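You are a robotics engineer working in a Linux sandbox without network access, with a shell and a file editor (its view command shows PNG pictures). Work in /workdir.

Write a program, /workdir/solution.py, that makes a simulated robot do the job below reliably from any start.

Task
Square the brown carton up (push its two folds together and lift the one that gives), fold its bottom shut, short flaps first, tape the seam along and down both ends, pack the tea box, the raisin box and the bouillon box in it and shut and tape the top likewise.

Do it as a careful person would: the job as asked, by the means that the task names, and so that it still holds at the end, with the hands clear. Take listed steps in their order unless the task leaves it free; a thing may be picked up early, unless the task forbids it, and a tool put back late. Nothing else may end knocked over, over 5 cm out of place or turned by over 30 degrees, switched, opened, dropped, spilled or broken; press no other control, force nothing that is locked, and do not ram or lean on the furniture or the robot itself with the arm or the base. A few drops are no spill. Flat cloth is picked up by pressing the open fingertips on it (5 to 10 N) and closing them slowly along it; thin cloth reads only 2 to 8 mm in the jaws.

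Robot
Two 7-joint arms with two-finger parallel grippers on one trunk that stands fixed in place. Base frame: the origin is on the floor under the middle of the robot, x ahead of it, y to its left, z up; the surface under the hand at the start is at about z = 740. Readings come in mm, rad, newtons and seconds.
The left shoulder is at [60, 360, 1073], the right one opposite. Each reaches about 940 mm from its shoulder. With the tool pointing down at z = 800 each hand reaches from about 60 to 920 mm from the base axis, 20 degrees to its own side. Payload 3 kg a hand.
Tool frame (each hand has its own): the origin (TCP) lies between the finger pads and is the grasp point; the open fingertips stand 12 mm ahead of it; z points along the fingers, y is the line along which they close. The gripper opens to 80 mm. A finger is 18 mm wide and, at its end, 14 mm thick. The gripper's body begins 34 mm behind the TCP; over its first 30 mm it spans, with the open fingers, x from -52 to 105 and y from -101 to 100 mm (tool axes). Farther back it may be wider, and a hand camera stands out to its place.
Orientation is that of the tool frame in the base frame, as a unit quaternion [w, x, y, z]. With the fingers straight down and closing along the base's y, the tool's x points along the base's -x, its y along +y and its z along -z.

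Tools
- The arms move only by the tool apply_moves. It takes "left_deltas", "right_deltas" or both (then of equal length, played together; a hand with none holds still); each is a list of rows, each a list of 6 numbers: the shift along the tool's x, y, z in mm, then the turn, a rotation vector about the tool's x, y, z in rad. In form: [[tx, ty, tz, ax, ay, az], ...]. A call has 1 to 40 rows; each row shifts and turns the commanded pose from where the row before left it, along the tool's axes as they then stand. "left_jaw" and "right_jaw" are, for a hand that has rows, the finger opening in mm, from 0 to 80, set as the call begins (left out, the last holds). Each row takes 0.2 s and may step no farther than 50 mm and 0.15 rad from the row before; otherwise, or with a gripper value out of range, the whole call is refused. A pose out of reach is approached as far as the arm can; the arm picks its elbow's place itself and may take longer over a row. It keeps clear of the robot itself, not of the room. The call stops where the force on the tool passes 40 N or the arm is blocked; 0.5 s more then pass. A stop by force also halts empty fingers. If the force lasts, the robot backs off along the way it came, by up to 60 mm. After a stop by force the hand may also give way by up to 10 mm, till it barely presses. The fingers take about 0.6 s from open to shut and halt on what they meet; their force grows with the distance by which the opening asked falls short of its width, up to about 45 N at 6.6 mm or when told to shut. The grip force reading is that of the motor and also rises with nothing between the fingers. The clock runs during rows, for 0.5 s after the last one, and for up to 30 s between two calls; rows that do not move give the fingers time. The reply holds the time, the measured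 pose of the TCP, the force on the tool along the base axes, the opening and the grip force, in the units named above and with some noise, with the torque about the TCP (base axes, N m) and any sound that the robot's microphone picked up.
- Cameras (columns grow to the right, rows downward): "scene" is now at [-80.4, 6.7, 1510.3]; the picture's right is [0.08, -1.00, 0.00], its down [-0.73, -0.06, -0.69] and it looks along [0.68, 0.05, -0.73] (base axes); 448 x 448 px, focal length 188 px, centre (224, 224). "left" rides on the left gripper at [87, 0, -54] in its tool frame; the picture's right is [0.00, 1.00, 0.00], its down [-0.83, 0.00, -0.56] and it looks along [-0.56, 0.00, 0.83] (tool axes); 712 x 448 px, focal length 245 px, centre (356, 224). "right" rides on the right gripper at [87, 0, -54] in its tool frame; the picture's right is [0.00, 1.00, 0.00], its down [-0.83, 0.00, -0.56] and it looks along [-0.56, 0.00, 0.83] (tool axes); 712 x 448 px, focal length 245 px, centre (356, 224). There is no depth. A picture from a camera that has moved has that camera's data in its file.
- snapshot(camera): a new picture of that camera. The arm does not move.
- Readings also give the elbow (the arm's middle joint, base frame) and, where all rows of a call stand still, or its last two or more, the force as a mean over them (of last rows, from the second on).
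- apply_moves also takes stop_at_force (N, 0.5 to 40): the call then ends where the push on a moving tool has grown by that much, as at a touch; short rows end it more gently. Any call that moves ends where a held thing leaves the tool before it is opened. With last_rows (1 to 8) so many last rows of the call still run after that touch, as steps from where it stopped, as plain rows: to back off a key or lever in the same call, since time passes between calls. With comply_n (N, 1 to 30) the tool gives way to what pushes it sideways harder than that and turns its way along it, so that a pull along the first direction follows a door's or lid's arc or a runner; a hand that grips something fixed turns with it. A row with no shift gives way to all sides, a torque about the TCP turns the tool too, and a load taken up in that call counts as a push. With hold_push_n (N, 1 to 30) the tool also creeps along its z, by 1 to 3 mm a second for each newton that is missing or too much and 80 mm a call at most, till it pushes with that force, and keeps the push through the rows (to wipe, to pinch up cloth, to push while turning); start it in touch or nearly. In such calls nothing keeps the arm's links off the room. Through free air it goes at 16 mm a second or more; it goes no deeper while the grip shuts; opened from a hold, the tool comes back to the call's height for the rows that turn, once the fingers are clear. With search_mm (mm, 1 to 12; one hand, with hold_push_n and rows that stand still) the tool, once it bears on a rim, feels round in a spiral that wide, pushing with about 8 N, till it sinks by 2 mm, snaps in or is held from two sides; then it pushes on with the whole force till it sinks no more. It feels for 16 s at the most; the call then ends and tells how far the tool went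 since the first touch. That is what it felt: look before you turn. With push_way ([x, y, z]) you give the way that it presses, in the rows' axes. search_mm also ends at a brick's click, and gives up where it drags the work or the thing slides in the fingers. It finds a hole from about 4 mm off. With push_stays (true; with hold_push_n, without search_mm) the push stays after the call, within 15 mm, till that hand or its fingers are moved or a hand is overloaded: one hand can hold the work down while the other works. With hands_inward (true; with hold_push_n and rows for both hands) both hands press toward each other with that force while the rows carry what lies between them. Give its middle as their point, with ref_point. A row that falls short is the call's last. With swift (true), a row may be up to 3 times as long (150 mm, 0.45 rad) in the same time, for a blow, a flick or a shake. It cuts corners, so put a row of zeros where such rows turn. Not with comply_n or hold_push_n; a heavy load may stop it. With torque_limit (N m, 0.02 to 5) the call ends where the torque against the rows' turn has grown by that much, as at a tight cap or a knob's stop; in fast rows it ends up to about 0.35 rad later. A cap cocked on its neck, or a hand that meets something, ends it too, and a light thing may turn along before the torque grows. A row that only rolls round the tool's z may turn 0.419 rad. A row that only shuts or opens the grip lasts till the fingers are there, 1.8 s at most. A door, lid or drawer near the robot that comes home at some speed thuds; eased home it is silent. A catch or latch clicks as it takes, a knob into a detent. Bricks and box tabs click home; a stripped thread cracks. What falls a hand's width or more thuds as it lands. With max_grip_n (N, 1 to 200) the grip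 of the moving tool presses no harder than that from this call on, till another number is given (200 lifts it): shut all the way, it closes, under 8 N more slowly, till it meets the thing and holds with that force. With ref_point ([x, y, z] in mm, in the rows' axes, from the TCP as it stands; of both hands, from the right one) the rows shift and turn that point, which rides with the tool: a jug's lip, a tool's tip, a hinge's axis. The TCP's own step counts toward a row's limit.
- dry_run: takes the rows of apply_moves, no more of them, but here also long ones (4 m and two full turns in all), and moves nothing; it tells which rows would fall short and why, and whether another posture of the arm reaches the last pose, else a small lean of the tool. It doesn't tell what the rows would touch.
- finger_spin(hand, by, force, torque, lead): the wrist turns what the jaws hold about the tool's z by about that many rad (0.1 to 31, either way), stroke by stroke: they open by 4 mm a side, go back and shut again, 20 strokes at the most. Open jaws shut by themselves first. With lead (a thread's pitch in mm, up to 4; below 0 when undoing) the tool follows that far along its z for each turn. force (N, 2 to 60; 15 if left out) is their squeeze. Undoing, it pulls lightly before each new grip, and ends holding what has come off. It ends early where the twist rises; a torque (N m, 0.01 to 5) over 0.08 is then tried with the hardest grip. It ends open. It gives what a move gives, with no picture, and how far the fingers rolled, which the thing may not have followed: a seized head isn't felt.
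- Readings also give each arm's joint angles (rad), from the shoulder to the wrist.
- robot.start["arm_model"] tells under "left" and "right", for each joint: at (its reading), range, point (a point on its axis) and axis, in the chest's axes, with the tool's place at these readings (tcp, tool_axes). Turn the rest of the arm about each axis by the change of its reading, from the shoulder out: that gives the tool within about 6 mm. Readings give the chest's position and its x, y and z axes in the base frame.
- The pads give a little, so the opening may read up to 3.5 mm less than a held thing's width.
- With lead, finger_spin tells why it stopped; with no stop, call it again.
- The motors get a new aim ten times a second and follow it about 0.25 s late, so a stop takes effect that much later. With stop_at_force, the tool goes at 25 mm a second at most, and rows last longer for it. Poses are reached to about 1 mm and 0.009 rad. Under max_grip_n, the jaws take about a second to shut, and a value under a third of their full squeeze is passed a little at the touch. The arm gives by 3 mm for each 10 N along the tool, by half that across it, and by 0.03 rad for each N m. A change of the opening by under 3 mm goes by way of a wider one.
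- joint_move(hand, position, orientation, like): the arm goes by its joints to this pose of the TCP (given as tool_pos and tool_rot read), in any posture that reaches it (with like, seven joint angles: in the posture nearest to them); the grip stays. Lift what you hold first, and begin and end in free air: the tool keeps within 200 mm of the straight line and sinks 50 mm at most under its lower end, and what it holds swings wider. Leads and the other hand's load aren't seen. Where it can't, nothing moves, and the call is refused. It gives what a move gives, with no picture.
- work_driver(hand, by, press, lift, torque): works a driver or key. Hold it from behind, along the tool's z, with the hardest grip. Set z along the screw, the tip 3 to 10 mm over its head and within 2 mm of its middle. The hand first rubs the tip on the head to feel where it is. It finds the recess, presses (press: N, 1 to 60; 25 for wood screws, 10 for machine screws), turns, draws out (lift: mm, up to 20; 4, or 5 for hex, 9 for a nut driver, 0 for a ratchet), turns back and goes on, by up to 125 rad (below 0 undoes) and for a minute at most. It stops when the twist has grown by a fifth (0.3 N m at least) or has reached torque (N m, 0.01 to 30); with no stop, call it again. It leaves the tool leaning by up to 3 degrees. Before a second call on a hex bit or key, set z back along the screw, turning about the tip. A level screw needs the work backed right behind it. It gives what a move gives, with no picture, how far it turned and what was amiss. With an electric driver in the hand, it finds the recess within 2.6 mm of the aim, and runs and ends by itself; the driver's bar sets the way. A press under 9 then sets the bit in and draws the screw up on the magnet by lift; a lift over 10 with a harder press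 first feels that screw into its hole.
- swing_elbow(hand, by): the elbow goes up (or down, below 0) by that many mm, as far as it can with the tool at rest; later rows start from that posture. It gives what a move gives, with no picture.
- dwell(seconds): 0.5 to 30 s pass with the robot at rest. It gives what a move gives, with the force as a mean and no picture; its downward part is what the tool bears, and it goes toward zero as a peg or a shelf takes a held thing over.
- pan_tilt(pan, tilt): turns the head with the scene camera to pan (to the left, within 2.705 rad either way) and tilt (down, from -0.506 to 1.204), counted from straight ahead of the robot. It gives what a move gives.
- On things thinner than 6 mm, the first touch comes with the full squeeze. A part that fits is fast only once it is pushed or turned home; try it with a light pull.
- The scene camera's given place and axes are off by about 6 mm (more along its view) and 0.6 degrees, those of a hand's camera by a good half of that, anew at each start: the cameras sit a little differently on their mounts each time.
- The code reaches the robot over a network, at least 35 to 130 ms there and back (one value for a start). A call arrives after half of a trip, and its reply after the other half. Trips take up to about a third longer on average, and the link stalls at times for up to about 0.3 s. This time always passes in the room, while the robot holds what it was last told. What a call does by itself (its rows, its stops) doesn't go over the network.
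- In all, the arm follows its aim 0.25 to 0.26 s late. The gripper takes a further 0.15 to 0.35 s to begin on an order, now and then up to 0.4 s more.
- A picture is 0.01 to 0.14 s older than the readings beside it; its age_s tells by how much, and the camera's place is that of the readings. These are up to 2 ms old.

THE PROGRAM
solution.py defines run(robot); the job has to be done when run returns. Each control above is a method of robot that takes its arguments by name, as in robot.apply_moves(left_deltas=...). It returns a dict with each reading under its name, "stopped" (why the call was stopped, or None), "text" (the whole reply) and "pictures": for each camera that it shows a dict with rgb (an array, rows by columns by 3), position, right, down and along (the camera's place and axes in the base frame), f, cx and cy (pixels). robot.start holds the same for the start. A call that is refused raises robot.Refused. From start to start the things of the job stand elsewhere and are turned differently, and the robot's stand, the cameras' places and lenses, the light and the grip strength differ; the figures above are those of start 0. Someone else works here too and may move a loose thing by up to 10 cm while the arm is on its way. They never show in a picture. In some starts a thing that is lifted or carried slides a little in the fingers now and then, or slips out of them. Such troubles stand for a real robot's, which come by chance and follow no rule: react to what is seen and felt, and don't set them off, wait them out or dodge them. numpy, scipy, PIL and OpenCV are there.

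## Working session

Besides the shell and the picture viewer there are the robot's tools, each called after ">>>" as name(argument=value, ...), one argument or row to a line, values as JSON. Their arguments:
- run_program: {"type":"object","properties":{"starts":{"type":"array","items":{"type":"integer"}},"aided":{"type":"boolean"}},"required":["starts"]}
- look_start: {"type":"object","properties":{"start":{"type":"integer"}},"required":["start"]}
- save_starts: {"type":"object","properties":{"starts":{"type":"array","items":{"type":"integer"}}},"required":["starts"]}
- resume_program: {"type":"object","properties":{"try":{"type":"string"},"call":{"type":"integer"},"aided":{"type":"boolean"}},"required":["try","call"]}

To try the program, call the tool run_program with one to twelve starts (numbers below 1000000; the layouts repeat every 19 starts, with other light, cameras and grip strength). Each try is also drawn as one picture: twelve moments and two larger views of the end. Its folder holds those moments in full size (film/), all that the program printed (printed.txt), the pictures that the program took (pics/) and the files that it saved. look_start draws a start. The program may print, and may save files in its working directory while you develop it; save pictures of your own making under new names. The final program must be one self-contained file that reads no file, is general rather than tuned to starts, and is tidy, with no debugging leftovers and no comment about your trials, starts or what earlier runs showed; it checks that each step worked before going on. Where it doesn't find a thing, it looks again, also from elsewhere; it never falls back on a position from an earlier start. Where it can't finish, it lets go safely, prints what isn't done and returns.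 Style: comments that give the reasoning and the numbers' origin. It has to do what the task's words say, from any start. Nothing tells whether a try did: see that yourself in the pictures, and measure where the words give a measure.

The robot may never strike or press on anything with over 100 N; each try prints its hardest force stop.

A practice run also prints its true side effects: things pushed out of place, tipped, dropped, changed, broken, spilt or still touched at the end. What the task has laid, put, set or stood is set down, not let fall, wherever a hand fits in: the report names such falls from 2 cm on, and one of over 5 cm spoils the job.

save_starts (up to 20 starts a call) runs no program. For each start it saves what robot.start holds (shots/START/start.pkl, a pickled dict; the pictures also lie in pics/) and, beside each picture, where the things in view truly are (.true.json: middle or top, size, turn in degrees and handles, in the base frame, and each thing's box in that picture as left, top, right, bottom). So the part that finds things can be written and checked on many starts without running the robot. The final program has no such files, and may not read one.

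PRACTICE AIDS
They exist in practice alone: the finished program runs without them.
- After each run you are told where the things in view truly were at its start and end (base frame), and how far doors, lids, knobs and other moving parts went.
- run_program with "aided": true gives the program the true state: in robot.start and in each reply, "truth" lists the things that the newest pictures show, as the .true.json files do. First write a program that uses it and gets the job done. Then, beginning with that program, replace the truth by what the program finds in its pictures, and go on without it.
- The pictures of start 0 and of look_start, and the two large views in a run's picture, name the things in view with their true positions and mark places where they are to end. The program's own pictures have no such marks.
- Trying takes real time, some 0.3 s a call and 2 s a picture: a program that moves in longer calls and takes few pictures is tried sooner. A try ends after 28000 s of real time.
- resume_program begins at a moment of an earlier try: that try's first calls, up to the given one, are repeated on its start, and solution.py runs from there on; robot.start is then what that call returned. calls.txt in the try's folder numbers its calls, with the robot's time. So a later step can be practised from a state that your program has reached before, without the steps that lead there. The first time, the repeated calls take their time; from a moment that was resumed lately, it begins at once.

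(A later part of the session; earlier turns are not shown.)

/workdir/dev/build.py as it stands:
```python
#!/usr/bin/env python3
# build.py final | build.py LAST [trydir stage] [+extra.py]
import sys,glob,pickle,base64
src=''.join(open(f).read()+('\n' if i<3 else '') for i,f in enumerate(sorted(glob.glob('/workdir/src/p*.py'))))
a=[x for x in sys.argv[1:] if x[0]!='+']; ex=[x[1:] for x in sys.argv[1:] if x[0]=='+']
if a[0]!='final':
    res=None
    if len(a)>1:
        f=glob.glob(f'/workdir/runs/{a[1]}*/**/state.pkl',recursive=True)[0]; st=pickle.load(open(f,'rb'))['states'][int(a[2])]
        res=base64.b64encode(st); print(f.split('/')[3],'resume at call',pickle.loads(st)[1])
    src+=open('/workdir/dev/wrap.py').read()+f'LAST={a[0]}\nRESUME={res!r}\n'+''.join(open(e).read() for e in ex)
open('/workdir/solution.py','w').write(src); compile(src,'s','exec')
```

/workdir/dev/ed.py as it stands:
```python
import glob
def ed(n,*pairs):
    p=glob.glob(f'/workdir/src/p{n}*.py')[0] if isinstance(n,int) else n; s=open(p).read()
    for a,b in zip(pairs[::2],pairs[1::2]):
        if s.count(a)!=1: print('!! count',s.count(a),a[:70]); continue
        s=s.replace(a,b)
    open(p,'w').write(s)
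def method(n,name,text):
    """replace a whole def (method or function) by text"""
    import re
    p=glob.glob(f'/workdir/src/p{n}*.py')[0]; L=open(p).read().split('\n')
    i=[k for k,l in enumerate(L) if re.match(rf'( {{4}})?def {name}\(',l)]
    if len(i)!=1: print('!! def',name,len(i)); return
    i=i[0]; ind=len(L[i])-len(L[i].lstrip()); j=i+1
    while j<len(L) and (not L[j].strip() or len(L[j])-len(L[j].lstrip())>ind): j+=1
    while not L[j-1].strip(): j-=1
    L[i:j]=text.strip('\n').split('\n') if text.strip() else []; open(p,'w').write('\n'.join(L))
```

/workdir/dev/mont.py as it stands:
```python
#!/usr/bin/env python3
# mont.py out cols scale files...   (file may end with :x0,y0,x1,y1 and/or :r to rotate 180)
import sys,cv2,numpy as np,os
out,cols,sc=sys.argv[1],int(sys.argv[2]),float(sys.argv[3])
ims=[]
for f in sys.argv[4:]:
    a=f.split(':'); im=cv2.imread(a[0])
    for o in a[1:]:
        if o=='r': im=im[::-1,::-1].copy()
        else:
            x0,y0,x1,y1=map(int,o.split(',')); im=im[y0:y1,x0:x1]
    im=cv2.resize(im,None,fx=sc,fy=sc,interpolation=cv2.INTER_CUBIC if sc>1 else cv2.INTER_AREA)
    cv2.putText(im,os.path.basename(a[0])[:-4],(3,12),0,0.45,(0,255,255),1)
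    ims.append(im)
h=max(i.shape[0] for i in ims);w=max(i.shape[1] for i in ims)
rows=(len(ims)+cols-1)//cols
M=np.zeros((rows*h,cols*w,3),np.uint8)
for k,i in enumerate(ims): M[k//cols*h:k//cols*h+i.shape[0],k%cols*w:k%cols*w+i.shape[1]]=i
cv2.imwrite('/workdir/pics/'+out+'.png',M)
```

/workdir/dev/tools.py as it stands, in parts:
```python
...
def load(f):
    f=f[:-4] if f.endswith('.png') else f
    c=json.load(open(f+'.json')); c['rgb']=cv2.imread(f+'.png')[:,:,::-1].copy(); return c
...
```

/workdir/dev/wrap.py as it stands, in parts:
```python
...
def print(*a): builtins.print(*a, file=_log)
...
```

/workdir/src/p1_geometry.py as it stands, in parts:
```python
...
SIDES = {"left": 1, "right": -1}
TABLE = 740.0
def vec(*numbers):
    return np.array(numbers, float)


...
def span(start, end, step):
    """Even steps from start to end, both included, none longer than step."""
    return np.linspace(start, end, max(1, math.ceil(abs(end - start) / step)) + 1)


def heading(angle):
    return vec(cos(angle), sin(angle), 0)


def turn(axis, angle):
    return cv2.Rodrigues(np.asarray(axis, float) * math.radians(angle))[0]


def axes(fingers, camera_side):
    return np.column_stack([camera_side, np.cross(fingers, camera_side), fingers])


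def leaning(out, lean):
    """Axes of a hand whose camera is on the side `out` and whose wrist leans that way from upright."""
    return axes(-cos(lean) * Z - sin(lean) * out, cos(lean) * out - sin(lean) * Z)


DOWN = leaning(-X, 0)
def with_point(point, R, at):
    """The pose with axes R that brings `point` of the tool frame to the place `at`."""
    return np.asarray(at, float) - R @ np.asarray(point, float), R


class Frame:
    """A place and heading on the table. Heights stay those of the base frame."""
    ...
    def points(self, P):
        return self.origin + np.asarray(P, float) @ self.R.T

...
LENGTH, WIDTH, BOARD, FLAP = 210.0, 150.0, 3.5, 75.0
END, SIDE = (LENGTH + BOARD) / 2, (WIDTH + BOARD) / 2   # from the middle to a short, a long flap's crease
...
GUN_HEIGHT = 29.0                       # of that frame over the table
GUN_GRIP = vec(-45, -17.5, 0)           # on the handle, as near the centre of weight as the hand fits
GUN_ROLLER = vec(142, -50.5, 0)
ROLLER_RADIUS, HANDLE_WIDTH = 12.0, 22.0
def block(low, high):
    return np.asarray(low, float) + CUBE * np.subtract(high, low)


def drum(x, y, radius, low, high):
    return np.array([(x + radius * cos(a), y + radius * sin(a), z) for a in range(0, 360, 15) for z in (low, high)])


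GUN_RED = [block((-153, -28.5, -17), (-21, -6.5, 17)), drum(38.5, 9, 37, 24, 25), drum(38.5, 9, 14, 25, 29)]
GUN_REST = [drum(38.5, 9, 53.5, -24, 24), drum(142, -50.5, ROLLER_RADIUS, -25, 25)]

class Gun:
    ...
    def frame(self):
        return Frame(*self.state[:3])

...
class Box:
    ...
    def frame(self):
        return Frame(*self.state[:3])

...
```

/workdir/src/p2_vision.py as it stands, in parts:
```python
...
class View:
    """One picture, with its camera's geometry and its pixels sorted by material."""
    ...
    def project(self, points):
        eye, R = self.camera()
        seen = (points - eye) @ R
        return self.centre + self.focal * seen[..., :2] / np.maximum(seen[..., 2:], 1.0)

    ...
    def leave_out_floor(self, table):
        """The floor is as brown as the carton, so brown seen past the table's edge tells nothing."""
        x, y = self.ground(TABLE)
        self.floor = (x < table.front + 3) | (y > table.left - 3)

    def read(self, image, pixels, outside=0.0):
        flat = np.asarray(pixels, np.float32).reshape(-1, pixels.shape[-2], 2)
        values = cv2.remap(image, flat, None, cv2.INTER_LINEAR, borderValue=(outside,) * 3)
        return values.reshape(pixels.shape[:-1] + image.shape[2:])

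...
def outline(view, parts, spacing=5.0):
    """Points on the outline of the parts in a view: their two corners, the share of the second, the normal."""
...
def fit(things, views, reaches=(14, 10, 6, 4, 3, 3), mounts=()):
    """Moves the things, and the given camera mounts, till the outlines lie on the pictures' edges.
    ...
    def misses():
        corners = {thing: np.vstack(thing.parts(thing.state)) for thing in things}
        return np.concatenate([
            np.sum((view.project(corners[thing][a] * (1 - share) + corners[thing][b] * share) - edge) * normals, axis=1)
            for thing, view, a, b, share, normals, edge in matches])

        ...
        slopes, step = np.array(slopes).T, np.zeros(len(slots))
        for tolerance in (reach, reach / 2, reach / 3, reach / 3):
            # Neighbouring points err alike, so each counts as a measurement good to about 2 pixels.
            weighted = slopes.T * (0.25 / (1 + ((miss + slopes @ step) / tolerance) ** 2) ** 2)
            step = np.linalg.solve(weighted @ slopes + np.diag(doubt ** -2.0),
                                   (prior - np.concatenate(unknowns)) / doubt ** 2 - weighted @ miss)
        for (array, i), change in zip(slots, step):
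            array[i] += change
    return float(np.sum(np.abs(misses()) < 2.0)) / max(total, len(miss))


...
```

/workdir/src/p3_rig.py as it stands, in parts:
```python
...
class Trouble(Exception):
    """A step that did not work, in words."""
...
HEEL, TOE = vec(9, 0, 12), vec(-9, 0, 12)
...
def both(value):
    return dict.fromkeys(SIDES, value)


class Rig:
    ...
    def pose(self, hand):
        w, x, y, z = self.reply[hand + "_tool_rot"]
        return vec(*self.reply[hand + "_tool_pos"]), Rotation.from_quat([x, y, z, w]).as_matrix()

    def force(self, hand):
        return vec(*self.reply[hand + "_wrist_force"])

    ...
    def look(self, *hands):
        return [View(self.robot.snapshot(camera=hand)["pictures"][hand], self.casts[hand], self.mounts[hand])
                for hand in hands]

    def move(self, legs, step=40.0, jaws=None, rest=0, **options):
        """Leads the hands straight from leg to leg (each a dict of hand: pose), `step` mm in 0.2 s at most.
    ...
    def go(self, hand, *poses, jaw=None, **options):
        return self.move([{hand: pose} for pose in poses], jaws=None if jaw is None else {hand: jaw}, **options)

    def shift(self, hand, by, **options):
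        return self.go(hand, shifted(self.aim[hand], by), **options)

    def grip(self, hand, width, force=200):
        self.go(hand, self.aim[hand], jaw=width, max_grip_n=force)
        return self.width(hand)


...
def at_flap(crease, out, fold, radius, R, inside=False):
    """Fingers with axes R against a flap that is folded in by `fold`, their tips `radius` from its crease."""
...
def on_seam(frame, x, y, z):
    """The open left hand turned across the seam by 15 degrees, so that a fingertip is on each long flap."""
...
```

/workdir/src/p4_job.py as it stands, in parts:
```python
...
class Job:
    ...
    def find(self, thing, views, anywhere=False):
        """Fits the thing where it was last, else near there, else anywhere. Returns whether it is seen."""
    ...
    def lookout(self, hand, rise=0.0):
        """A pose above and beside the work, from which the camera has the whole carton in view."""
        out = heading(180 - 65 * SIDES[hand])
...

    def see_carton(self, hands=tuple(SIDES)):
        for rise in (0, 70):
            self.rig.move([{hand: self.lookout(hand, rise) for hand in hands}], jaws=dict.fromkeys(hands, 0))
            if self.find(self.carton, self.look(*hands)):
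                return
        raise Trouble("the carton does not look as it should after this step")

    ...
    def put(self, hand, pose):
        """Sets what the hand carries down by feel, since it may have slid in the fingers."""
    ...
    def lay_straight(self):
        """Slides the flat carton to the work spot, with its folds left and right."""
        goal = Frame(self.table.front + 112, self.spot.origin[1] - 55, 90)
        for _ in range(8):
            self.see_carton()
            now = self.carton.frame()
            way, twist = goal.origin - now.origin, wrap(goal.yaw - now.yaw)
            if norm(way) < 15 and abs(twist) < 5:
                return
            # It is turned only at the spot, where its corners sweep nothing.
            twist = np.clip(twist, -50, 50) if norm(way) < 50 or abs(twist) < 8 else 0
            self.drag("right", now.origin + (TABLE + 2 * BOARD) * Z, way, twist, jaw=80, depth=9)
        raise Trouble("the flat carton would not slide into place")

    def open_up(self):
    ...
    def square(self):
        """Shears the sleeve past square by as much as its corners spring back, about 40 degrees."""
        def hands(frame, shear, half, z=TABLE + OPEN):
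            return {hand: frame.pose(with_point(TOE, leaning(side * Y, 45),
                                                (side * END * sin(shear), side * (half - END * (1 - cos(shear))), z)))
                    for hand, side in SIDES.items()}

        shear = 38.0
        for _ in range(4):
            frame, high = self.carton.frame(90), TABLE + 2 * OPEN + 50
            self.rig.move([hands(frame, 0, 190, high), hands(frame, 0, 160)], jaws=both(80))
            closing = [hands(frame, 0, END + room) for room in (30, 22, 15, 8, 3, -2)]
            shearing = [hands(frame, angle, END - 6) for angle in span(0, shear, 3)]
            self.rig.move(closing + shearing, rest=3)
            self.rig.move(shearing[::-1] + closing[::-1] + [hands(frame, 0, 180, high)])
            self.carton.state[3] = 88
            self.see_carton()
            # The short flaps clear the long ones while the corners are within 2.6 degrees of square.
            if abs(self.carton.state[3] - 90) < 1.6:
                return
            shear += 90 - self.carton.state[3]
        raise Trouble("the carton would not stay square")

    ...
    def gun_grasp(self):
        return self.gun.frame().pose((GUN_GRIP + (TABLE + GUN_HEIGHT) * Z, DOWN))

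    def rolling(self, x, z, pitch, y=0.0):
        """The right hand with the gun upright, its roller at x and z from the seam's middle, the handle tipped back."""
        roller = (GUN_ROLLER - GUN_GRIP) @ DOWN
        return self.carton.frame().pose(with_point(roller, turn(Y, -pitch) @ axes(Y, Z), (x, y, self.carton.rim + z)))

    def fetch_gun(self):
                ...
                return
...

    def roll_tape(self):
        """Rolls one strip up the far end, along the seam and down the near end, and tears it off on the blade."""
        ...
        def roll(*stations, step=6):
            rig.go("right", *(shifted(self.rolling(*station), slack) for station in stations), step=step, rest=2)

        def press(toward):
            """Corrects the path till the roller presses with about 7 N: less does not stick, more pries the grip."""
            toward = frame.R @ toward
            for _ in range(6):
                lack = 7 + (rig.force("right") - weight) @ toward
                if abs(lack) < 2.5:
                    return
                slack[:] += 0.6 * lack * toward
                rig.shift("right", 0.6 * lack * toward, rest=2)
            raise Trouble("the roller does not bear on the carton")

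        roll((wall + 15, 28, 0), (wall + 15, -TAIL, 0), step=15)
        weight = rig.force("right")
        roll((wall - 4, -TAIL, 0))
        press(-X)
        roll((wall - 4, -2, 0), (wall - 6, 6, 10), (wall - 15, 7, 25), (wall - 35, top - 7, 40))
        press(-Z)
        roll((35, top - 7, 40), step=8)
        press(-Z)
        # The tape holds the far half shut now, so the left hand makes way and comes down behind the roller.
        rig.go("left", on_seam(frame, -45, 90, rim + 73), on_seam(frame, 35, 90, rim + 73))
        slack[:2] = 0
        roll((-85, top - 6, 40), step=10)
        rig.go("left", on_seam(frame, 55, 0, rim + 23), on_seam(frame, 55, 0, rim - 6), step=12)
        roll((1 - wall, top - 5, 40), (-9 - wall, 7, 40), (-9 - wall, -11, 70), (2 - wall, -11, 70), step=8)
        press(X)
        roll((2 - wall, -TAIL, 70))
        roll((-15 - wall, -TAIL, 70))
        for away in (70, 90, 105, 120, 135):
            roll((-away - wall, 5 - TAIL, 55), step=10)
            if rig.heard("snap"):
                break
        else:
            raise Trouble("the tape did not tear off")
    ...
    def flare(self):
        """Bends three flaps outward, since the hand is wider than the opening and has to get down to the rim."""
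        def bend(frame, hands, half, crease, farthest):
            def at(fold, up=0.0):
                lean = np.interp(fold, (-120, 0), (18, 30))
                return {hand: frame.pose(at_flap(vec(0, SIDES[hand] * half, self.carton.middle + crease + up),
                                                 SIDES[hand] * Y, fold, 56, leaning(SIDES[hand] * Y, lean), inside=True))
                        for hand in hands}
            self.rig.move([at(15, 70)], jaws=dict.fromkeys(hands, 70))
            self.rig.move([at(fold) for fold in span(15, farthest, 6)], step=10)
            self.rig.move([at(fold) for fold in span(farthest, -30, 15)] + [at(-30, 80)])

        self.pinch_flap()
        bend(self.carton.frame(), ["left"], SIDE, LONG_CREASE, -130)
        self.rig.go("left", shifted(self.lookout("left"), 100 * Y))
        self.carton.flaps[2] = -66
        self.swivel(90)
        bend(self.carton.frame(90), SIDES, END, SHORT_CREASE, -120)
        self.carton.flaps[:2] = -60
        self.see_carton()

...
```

```bash
cd /workdir; sed -n '/== 2/,$p' runs/044_start16/log.txt | grep -v 'pic[0-9]* [a-z]*$' | grep -v '^ #[0-9]* [0-9]*s see_carton' | sed 's/np.float64//g' | cut -c1-170 | head -150; ls runs/044_start16/*.jpg | tr '\n' ' ' | sed 's/runs.044_start16.//g'
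```

```text
== 2 lay the carton straight (call 42, 60s)
  FIND#45 carton ok q[0.99] (691,-205,51,178,0,0,0,0) err(-1.6 1.2 -0.8)
 #46 65s drag R(701,-203,818)w80
 #47 68s drag R(701,-203,765)w80 TOUCH
 #48 71s drag R(655,-84,765)F(2,-4,14)w79
 #49 72s drag R(651,-82,866)w80
  FIND#52 carton ok q[0.0, (0.03), (0.96)] (647,-86,51,178,0,0,0,0) err(-46.2 119.6 -0.7)
 #53 78s drag R(656,-84,821)w80
 #54 81s drag R(656,-86,765)w80 TOUCH
 #55 84s drag R(652,-77,765)F(2,1,18)w79
 #56 85s drag R(648,-78,864)w80
  FIND#59 carton ok q[(0.11), (0.95)] (643,-85,86,178,0,0,0,0) err(-0.1 -0.5 0.1)
== 3 open the carton (call 59, 87s)
 #60 90s open_up L(653,119,861)w60 R(630,-285,863)F(0,0,2)w60
 #61 91s open_up L(655,115,767)w60 R(630,-280,775)w60
 #62 93s open_up L(656,114,753)F(-1,1,4)w60 R(630,-282,759)w60
 #63 97s open_up L(656,103,753)F(1,22,6)w60 R(631,-271,774)F(-1,-19,1)w60 | carton(648,-11,746)y-94t2 
 #64 106s open_up L(656,116,771)F(0,2,-2)w60 R(644,-74,902)F(0,-2,3)w60 | carton(646,-33,755)y-94t7 LW=120 
 #65 110s open_up L(657,124,778)w60 R(638,-160,909)F(-3,-3,14)w61 | carton(646,-31,742)y-94 LW=78 
 #66 112s open_up L(658,155,907)w60 R(639,-221,960)w61 | LW=63 
  FIND#69 carton ok q[(0.93)] (646,-65,85,116,0,0,1,0) err(1.5 -0.1 -0.6)
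== 4 stand it up (call 69, 114s)
 #70 118s stand_up L(657,98,821)w50 R(630,-225,820)w50
 #71 120s stand_up L(654,59,823)F(-1,13,6)w49 R(637,-187,822)F(0,-9,2)w51 | carton(648,-60,742)y-94 LW=87 
 #72 126s stand_up L(649,93,868)F(-1,11,3)w50 R(649,-154,869)F(1,-13,2)w50 | carton(568,-30,866)y-89t90 LW=89 
 #73 130s stand_up L(647,174,1042)w50 R(648,-235,1044)w50 | carton(566,-23,866)y-87t90 LW=82 
  FIND#76 carton ok q[(0.85)] (643,-29,94,82,3,1,1,1) err(0.4 0.6 0.5)
== 5 square it (call 76, 133s)
 #77 136s square L(633,143,868)w80 R(655,-204,871)F(1,-1,2)w80
 #78 141s square L(703,72,869)F(3,4,-1)w79 R(582,-125,869)F(-2,-4,0)w80 | carton(564,-30,867)y-130t90 LW=133 
 #79 146s square L(630,166,1046)w80 R(655,-224,1045)w80 | carton(563,-29,866)y-91t90 LW=91 
  FIND#82 carton ok q[(0.87)] (640,-27,90,91,2,1,0,0) err(0.4 0.6 0.7)
== 6 fold the bottom shut (call 82, 149s)
 #83 152s fold_short_flaps L(650,153,983)w0 R(648,-208,981)w0
 #84 158s fold_short_flaps L(652,39,917)F(2,1,5)w0 R(651,-94,918)F(0,-3,5)w0 | carton(565,-23,866)y-92t90 Lb=114 Rb=114 
 #85 161s fold_short_flaps L(652,130,1101)w0 R(651,-185,1101)w0 | carton(564,-23,866)y-91t90 Lb=58 Rb=58 
  FIND#88 carton ok q[(0.88)] (641,-26,89,89,61,60,-1,1) err(0.5 0.3 -0.2)
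 #89 165s pinch_flap R(718,-28,1017)w50
 #90 168s pinch_flap R(717,-27,968)w50
 #91 170s pinch_flap R(717,-27,968)w3 | carton(564,-20,866)y-91t90 LW=88 
 #92 173s swivel R(645,-106,968)F(-2,0,6)w3 | carton(650,48,867)y180t90 
 #93 175s swivel R(645,-106,968)w40 | carton(652,48,866)y179t90 
 #94 176s swivel R(644,-107,1045)w40
  FIND#97 carton ok q[(0.92)] (647,-29,0,87,61,58,2,-2) err(0.2 -0.5 0.9)
 #98 180s fold_long_flaps L(647,-6,985)w80 R(648,-150,987)w79
 #99 183s fold_long_flaps L(646,-6,927)F(1,1,4)w80 | carton(662,47,866)y178t90 Rb=92 Lb=91 
 #100 188s fold_long_flaps R(648,-64,945)F(2,1,6)w80 | Bb=76 
 #101 189s fold_long_flaps L(646,-7,1038)w80 R(647,-64,944)F(1,1,5)w80 | carton(662,46,866)y178t90 Bb=77 Lb=88 
 #102 191s fold_long_flaps R(648,-63,933)F(0,0,18)w80 | carton(662,47,866)y178t90 Bb=90 Lb=90 
 #103 194s fold_long_flaps L(613,118,992)w80 R(648,-62,933)F(-1,0,19)w80
 #104 199s fold_long_flaps L(612,7,941)F(0,-3,7)w80 R(648,-61,933)F(0,1,17)w80 | carton(662,48,866)y178t90 Fb=81 Ft=2 
 #105 202s fold_long_flaps L(602,-24,933)F(-2,3,17)w80 R(648,-64,933)F(-1,-3,18)w80 | carton(662,46,866)y178t90 Fb=90 Bt=2 Ft=0 
 #106 204s fold_long_flaps L(602,-25,933)F(-2,1,17)w80 R(582,-168,1105)w79 | carton(662,45,866)y178t90 
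  FIND#108 carton ok q[(0.9)] (657,-29,-3,88,90,90,90,90) err(0.1 2.6 -0.6)
== 7 tape the bottom (call 108, 206s)
 #109 209s hover L(603,-25,933)F(-2,1,19)w80 R(750,-499,929)w80
  FIND#110 tape gun ok q[(0.89)] (791,-470,14) err(-1.3 1.0 0.1)
 #111 211s take L(603,-25,933)F(-2,1,19)w80 R(751,-500,814)w39
 #112 213s take L(603,-25,933)F(-2,1,19)w80 R(751,-500,769)w39
 #113 214s take L(603,-25,933)F(-2,0,18)w80 R(750,-499,769)F(-1,2,2)w22 | gun(793,-471,769)y14 
 #114 216s take L(603,-25,933)F(-3,1,19)w80 R(752,-500,948)F(-1,1,-4)w22 | gun(792,-472,931)y14t19 
 #115 222s fetch_gun L(603,-25,933)F(-3,1,18)w80 R(656,-31,1160)F(1,0,-4)w22 | gun(699,-17,1137)y25t104 
 #116 226s roll_tape L(603,-25,933)F(-2,2,18)w80 R(826,-39,1052)F(0,-1,-4)w22 | gun(843,-24,1007)y88t108 
 #117 228s roll_tape L(603,-25,933)F(-3,1,19)w80 R(808,-39,1052)F(4,0,-4)w22 | gun(827,-24,1007)y83t108 
 #118 229s press L(603,-25,933)F(-3,1,18)w80 R(806,-38,1052)F(4,0,-4)w22 | gun(825,-24,1008)y82t108 
 #119 230s press L(603,-25,933)F(-3,1,19)w80 R(803,-39,1053)F(4,0,-4)w22 | gun(824,-24,1008)y80t108 
 #120 231s press L(603,-25,933)F(-3,1,18)w80 R(802,-39,1053)F(4,0,-4)w22 | gun(822,-24,1008)y78t108 
 #121 233s press L(603,-25,933)F(-2,0,18)w80 R(800,-38,1053)F(5,-1,-4)w23 | gun(821,-24,1008)y76t108 
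 #122 241s roll_tape L(603,-25,933)F(-1,0,18)w80 R(640,-30,1089)F(-1,-1,2)w22 | gun(684,-16,1067)y24t104 
 #123 244s roll_tape L(603,-24,933)F(-3,2,19)w80 R(590,-28,1088)F(2,-1,0)w23 heard=rip | gun(638,-26,1066)y3t92 
 #124 246s roll_tape L(694,64,1004)w80 | carton(662,49,866)y178t90 gun(637,-25,1066)y3t93 Ft=2 Bt=0 
 #125 249s roll_tape R(478,-23,1091)w23 heard=rip, rip, rip | gun(525,-21,1067)y3t93 
 #126 252s roll_tape L(712,-31,933)F(-1,-1,11)w80 | carton(662,47,866)y178t90 gun(524,-22,1067)y1t91 Ft=1 
 #127 258s roll_tape L(712,-31,933)F(-1,0,12)w80 R(373,-18,1001)F(-5,1,-4)w23 heard=rip, rip | gun(427,-17,996)y0t91 
 #128 260s roll_tape L(712,-31,933)F(0,-1,13)w80 R(373,-18,960)F(-4,1,-4)w23 heard=rip | gun(427,-17,955)y0t91 
 #129 262s roll_tape L(712,-31,933)F(0,-1,12)w80 R(358,-17,961)F(0,0,-4)w23 | gun(411,-17,957)y-1t91 
 #130 264s roll_tape L(712,-31,933)F(-1,0,13)w80 R(333,-16,1005)F(1,0,-4)w23 | gun(383,-15,988)y0t91 
 #131 266s roll_tape L(712,-31,933)F(0,1,12)w80 R(312,-14,1005)F(-1,0,-4)w23 heard=snap | gun(363,-14,987)y0t91 
 #132 268s roll_tape L(696,92,1043)w80 R(339,-148,1083)F(0,0,-5)w23 | carton(660,52,866)y179t90 gun(388,-147,1061)y0t91 Ft=2 
 #133 270s roll_tape L(580,110,1107)w80 R(450,-270,1133)F(0,1,-4)w22 | gun(495,-269,1103)y1t92 
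 #134 275s put R(751,-499,810)w22 | gun(796,-470,798)y14t12 
 #135 278s put R(752,-499,771)w22 TOUCH | gun(798,-470,769)y14 
 #136 279s put R(752,-499,771)w38
 #137 281s put R(752,-497,880)w38
 #138 282s tape R(750,-499,981)w38
  FIND#141 carton ok q[(0.97)] (655,-25,-1,87,90,90,90,90) err(0.1 -0.6 -0.2)
== 8 turn the carton over (call 141, 285s)
 #142 288s turn_over L(661,109,868)w50 R(654,-162,869)w50
 #143 290s quarter L(661,68,866)F(0,9,0)w50 R(656,-118,868)F(1,-9,0)w50 | carton(661,52,866)y179t90 Ft=1 
 #144 295s quarter L(648,69,852)F(0,8,1)w50 R(642,-117,852)F(-1,-7,4)w49 | carton(648,53,853)y-91t89 
 #145 297s quarter L(646,85,849)w50 R(641,-134,850)w50 | carton(646,52,848)y-92t87 
 #146 300s turn_over L(661,85,849)w50 R(657,-137,850)w50
 #147 302s quarter L(661,68,850)F(-1,11,2)w50 R(660,-119,850)F(1,-13,2)w50 | carton(645,52,849)y-103t88 
 #148 307s quarter L(654,68,807)F(-1,9,3)w49 R(650,-119,808)F(1,-11,2)w50 | carton(653,51,792)y-3t89 
 #149 308s quarter L(653,84,807)w49 R(647,-134,808)w50 | carton(652,52,792)y-3t90 
 #150 310s turn_over L(658,120,971)w49 R(653,-170,972)w50
  FIND#153 carton ok q[(0.92)] (651,-25,-3,92,2,1,3,0) err(0.4 -0.1 0.4)
== 9 spread the top flaps (call 153, 312s)
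 #154 316s pinch_flap R(649,-102,942)w50
 #155 318s pinch_flap R(649,-102,893)w50
 #156 320s pinch_flap R(649,-102,893)w3 | carton(651,52,792)y-3t90 
 #157 322s bend L(653,12,969)w70
 #158 324s bend L(657,12,932)F(-4,2,4)w70 STOP stopped in row 7 (left hand): the force on the tool passed its limit at 47 N (the readings are from after the stop) (hand o
== FAIL in 9: Trouble('stopped in row 7 (left hand): the force on the tool passed its limit at 47 N (the readings are from after the stop) (hand on the other arm); the co
 #159 324s run pic35 scene | carton(652,40,792)y-3t90 
 #161 324s run pic37 right | carton(652,40,793)y-3t90 
ERR [[1.45, 2.72, 4.39], [0.23, 0.42, 0.61]]
f009_bouillon.jpg f009_carton.jpg f009_raisin.jpg f009_tape.jpg f009_tea.jpg f011_tea.jpg f020_tea.jpg f022_raisin.jpg f031_raisin.jpg f033_bouillon.jpg f042_bouillon.jpg f045_carton.jpg f052_carton.jpg f059_carton.jpg f069_carton.jpg f076_carton.jpg f082_carton.jpg f088_carton.jpg f097_carton.jpg f108_carton.jpg f110_tape.jpg f141_carton.jpg f153_carton.jpg 
```

```bash
cd /workdir; d=runs/044_start16; ls $d/film; dev/mont.py m 2 1 $d/pics/139_left.png:r $d/f110_tape.jpg:r runs/044_start12/f009_tape.jpg:712,0,1424,448 $d/pics/108_right.png:r
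```

```text
00_0s.png
01_22s.png
02_47s.png
03_65s.png
04_84s.png
05_106s.png
06_136s.png
07_168s.png
08_199s.png
09_241s.png
10_307s.png
11_324s.png[ WARN:0@0.008] global loadsave.cpp:275 findDecoder imread_('runs/044_start16/pics/139_left.png'): can't open/read file: check file path/integrity
Traceback (most recent call last):
  File "/workdir/dev/mont.py", line 9, in <module>
    if o=='r': im=im[::-1,::-1].copy()
                  ~~^^^^^^^^^^^
TypeError: 'NoneType' object is not subscriptable
```

View /workdir/pics/m.png

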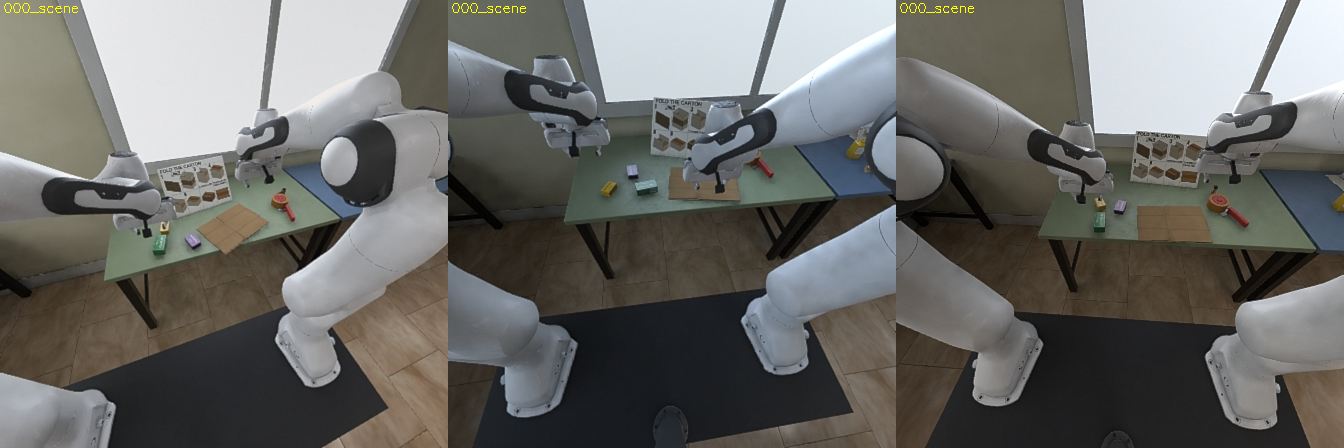

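```bash
cd /workdir; d=runs/044_start16; rm pics/m.png; dev/mont.py m 2 1 $d/pics/140_left.png:r $d/f110_tape.jpg:r runs/044_start12/f009_tape.jpg:712,0,1424,448 $d/film/09_241s.png
```

```text
[ WARN:0@0.010] global loadsave.cpp:275 findDecoder imread_('runs/044_start16/pics/140_left.png'): can't open/read file: check file path/integrity
Traceback (most recent call last):
  File "/workdir/dev/mont.py", line 9, in <module>
    if o=='r': im=im[::-1,::-1].copy()
                  ~~^^^^^^^^^^^
TypeError: 'NoneType' object is not subscriptable
```

View /workdir/pics/m.png

```text
The path /workdir/pics/m.png does not exist. Please provide a valid path.
```

```bash
cd /workdir; d=runs/044_start16; ls $d/pics/*.png | sed 's/.*pics.//' | tr '\n' ' '; dev/mont.py m 2 1 $d/f141_carton.jpg:0,0,712,448:r $d/f110_tape.jpg:r runs/044_start12/f009_tape.jpg:712,0,1424,448 $d/film/09_241s.png
```

```text
000_left.png 000_right.png 000_scene.png 002_left.png 003_right.png 005_left.png 006_right.png 009_left.png 010_right.png 012_left.png 023_left.png 026_left.png 037_left.png 039_left.png 051_left.png 053_left.png 054_right.png 062_left.png 063_right.png 071_left.png 072_right.png 085_left.png 086_right.png 094_left.png 095_right.png 102_left.png 103_right.png 109_left.png 110_right.png 120_left.png 121_right.png 134_right.png 136_right.png 171_left.png 172_right.png 185_left.png 186_right.png 193_scene.png 194_left.png 195_right.png 
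```

View /workdir/pics/m.png

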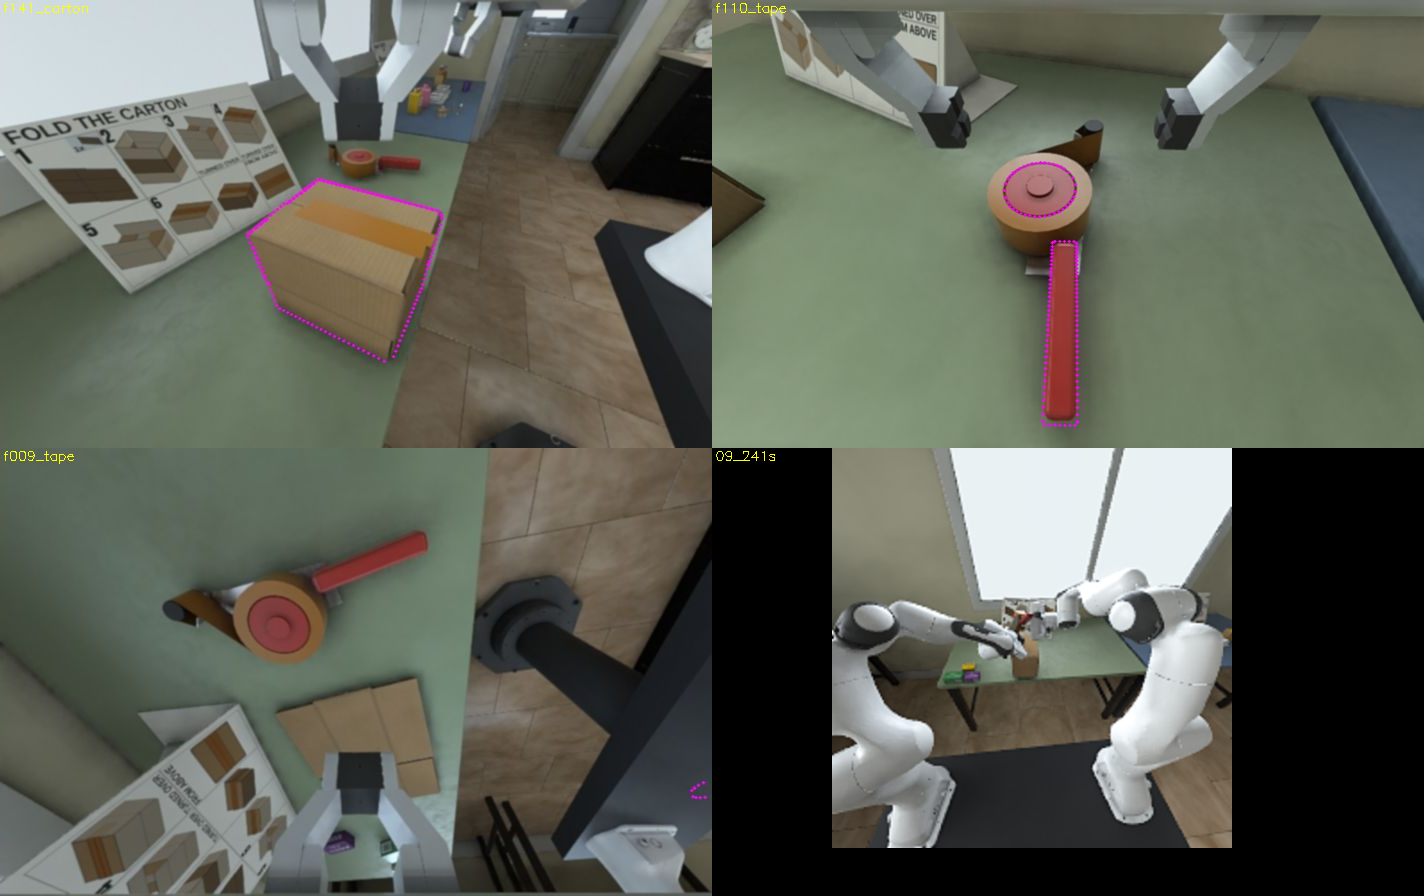

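```bash
cd /workdir/dev; cat > off.py <<'E'
import sys,glob,pickle,time; sys.path.insert(0,'/workdir/dev')
from tools import load
for f in sorted(glob.glob('/workdir/src/p*.py')): exec(open(f).read())
np.set_printoptions(precision=2,suppress=True,linewidth=200)
def finds(d):
    d=glob.glob(f'/workdir/runs/{d}*')[0] if d[0]!='/' else d
    pics=[p for p in sorted(glob.glob(d+'/pics/*.png')) if '/000_' not in p]
    F=pickle.load(open(d+'/state.pkl','rb'))['finds']
    import re
    total=max([int(x) for x in re.findall(r' pic(\d+) ',open(d+'/log.txt').read())]); pics=pics[-total:]
    for f in F: f['files']=pics[f['pic']-f['count']:f['pic']]; f['dir']=d; f['pics']=pics
    return F
def mkview(f,p,mounts=None):
    h='left' if 'left' in p else 'right'; t=object.__new__(Table); t.__dict__.update(f['table'])
    v=View(load(p),f['casts'][h],(mounts or f['mounts'])[h]); v.leave_out_floor(t); return v
def views(f,mounts=None): return [mkview(f,p,mounts) for p in f['files']]
def thing(f):
    t=object.__new__(globals()[f['cls']]); t.__dict__.update(pickle.loads(f['before'])); return t
def draw(v,things):
    im=np.clip(v.rgb,0,255).astype(np.uint8)[:,:,::-1].copy()
    for t in things:
        for p in outline(v,t.parts(t.state))[4]: cv2.circle(im,(int(round(p[0]*4)),int(round(p[1]*4))),3,(255,0,255),-1,cv2.LINE_AA,2)
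    return im
E
python3 - <<'E'
from off import *
def handle(x0,x1,y,w,z,h,c): return np.array([(x,y+a*(w-u),z+b*(h-v)) for x,u,v in [(x0,c,c),(x1,c,c)]+[(x,u,v) for x in (x0+c,x1-c) for u,v in ((0,c),(c,0))] for a in (-1,1) for b in (-1,1)])
class G:
    colour='red'
    def parts(s,p): return [s.F.points(q+769*Z) for q in (handle(*p[:7]),drum(p[7],p[8],p[9],p[10]-1,p[10]))]
R=[]
for d in sorted(glob.glob('/workdir/runs/04[34]_*')):
    F=finds(d)
    if len(F)<6: continue
    g=G(); g.state=vec(-153,-21,-17.5,11,0,16,3,38.5,9,37,25); g.doubt=np.full(11,4.); g.doubt[3]=.3
    f=F[1]; e=f['truth']['red tape gun']; g.F=Frame(*e['centre'][:2],e['yaw'])
    V=views(f,F[-1]['mounts'])[1::2]+[v for k in F[5:] if k['cls']=='Gun' for v in views(k)]
    q=fit([g],V,(6,4,3,3,3)); print(d[-12:],round(q,2),g.state,e['size'])
E
```

```text
s/043_start0 0.93 [-153.21  -22.99  -17.26   11.     -1.87   16.05    3.22   36.22    9.79   37.35   23.61] [307.0, 125.0, 58.0]
s/043_start6 0.96 [-152.21  -21.47  -16.45   10.92   -1.52   16.31    3.64   37.29    9.72   37.49   24.37] [307.0, 125.0, 58.0]
/044_start16 0.97 [-152.19  -21.27  -16.29   10.77   -0.31   16.07    3.57   37.2     9.79   37.33   24.9 ] [307.0, 125.0, 58.0]
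```

```bash
cd /workdir/dev; python3 - <<'E'
from ed import *
ed(1,'''GUN_GRIP = vec(-45, -17.5, 0)           # on the handle, as near the centre of weight as the hand fits
''','''# The gun is held on its handle, as near the roll as the fingers fit. Even there its weight turns it
# between the pads till the handle's end lies against the hand, at 19 degrees; so it is taken that way.
GUN_GRIP, GUN_HOLD = vec(-41, -16.7, 0), leaning(-X, 19)
''','''GUN_RED = [block((-153, -28.5, -17), (-21, -6.5, 17)), drum(38.5, 9, 37, 24, 25), drum(38.5, 9, 14, 25, 29)]
GUN_REST = [drum(38.5, 9, 53.5, -24, 24),''','''GUN_HANDLE = np.vstack([block(vec(-152.5, -27.7, -17) + bevel, vec(-22, -5.7, 15) - bevel) for bevel in 3.5 - 3.5 * np.eye(3)])
GUN_RED = [GUN_HANDLE, drum(37, 9.8, 37.4, 23.3, 24.3)]
GUN_REST = [drum(37, 9.8, 53.5, -24, 24),''')
ed(2,"return float(np.sum(np.abs(misses()) < 2.0)) / max(total, len(miss))","return float(np.sum(np.abs(misses()) < 2.0) / max(total, len(miss)))")
ed(4,"(GUN_GRIP + (TABLE + GUN_HEIGHT) * Z, DOWN)","(GUN_GRIP + (TABLE + GUN_HEIGHT) * Z, GUN_HOLD)",
'''        roller = (GUN_ROLLER - GUN_GRIP) @ DOWN
        return self.carton.frame().pose(with_point(roller, turn(Y, -pitch) @ axes(Y, Z), (x, y, self.carton.rim + z)))''',
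'''        gun = turn(Y, -pitch) @ axes(-Y, -Z)
        return self.carton.frame().pose((vec(x, y, self.carton.rim + z) + gun @ (GUN_GRIP - GUN_ROLLER), gun @ GUN_HOLD))''',
'''        def press(toward):
            """Corrects the path till the roller presses with about 7 N: less does not stick, more pries the grip."""
            toward = frame.R @ toward
            for _ in range(6):
                lack = 7 + (rig.force("right") - weight) @ toward
                if abs(lack) < 2.5:
                    return
                slack[:] += 0.6 * lack * toward
                rig.shift("right", 0.6 * lack * toward, rest=2)
''','''        def press(toward, least):
            """Corrects the path till the roller presses a little more than `least`. Much more would pry the grip."""
            toward = frame.R @ toward
            for _ in range(8):
                excess = (weight - rig.force("right")) @ toward - least
                if 0 < excess < 6:
                    return
                slack[:] -= 3 * np.sign(excess) * toward
                rig.shift("right", -3 * np.sign(excess) * toward, rest=3)
''',"press(-X)","press(-X, 2.8)","press(X)","press(X, 3.5)",'''40))
        press(-Z)
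        roll((35, top - 7, 40), step=8)
        press(-Z)''','''40))
        press(-Z, 5)
        roll((35, top - 7, 40), step=8)
        press(-Z, 5)''',"step=step, rest=2)","step=step, rest=3)",
"if abs(self.carton.state[3] - 90) < 1.6:","if abs(self.carton.state[3] - 90.5) < 1.8:","shear += 90 -","shear += 90.5 -",
"def bend(frame, hands, half, crease, farthest):","def bend(frame, hands, half, crease, farthest, leans):","np.interp(fold, (-120, 0), (18, 30))","np.interp(fold, (-120, 0), leans)",
"[at(15, 70)]","[at(4, 70)]","span(15, farthest, 6)","span(4, farthest, 6)","LONG_CREASE, -130)","LONG_CREASE, -130, (15, 36))","SHORT_CREASE, -120)","SHORT_CREASE, -120, (25, 25))")
method(4,'fold_long_flaps','''
    def folding(self, hand, fold, up=0.0, out=0.0):
        """An open hand at the outside of the long flap on its side. The left one works toward the near end."""
        side, left = SIDES[hand], hand == "left"
        radius = np.interp(fold, (0, 40, 85), (60 if left else 69, 55, 50))
        return self.carton.frame().pose(at_flap(vec(-35 * left, side * (SIDE + out), self.carton.rim + up), side * Y,
                                                fold, radius, leaning(side * Y, 40 if left else 45)))

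    def fold_long_flaps(self):
        """Folds the long flaps over the short ones, one after the other."""
        rig, flaps = self.rig, self.carton.flaps

        def holding(up):
            return self.carton.frame().pose(with_point(HEEL, leaning(Y, 8), (0, 30, self.carton.rim + up)))

        # A left finger on each short flap keeps them under the long one, and the carton on the table.
        first = flaps[3] - 20
        rig.move([{"left": holding(110), "right": self.folding("right", first, up=60, out=10)},
                  {"left": holding(55), "right": self.folding("right", first)}], jaws=both(80))
        rig.go("left", holding(-12 if self.carton.sealed else -3), step=8)
        rig.go("right", *(self.folding("right", fold) for fold in span(first, 80, 5)), step=8)
        rig.go("left", holding(110))
        rig.go("right", self.folding("right", 92, up=-8), step=4)
        if rig.force("right")[2] < 6:
            raise Trouble("the first long flap is not under the fingers")
        first = flaps[2] - 20
        rig.go("left", self.folding("left", first, 110, 35), self.folding("left", first, 10, 35))
        rig.go("left", *(self.folding("left", fold) for fold in span(first, 85, 5)), step=12)
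        self.hold_seam()

    def hold_seam(self):
        """The left hand takes over both long flaps, so that the right one is free for the tape gun."""
        self.rig.go("left", *(on_seam(self.carton.frame(), -45, 0, self.carton.rim + up) for up in (7, -6)), step=6)
        self.rig.go("right", self.folding("right", 90, up=40), self.lookout("right"))
        if self.rig.force("left")[2] < 6:
            raise Trouble("the long flaps are not under the fingers")
        self.carton.flaps[:] = 90
        self.see_carton(["right"])
''')
method(4,'tape','''
    def taped(self):
        """Whether tape shows all along the seam and down both ends. It is a deeper brown than the bare card."""
        def covered(view, strip):
            middle, *beside = (np.median(view.read(view.tint, view.project(self.carton.frame().points(
                [(x, y + dy, self.carton.rim + z) for x, z in strip for dy in (-8, 8)]))), axis=0) for y in (0, -55, 55))
            return (middle - np.mean(beside, axis=0)) @ heading(300)[:2]

        views = self.see_carton()
        seam = [max(covered(view, [(x + dx, BOARD / 2) for dx in range(-12, 13, 4)]) for view in views) for x in range(-90, 91, 30)]
        self.rig.move([{hand: self.carton.frame().pose((radius * heading(bearing) + (self.carton.rim + 65) * Z, leaning(heading(bearing), lean)))
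                        for hand, bearing, radius, lean in (("left", 42, 172, -10), ("right", 205, 150, 0))}])
        ends = [covered(view, [(end * (END + BOARD / 2), -z) for z in range(20, 41, 4)])
                for view, end in zip(self.look(*SIDES), (1, -1))]
        print("TAPE", np.round(seam, 2).tolist(), np.round(ends, 2).tolist())
        self.rig.move([{hand: self.lookout(hand) for hand in SIDES}])
        return min(seam + ends) > 0.08

    def tape(self):
        for _ in range(1):
            self.fetch_gun()
            self.look("right")
            self.roll_tape()
            self.look("right")
            self.put("right", self.loads["right"])
            self.rig.shift("right", 100 * Z)
            if self.taped():
                return
''')
ed(4,'''            if self.find(self.carton, self.look(*hands)):
                return
''','''            views = self.look(*hands)
            if self.find(self.carton, views):
                return views
''','''jaw=80, depth=9)
''','''jaw=80, depth=9)
            self.carton.state[:3] += *way[:2], twist
''')
E
./build.py 99
```

```text
(no output)
```

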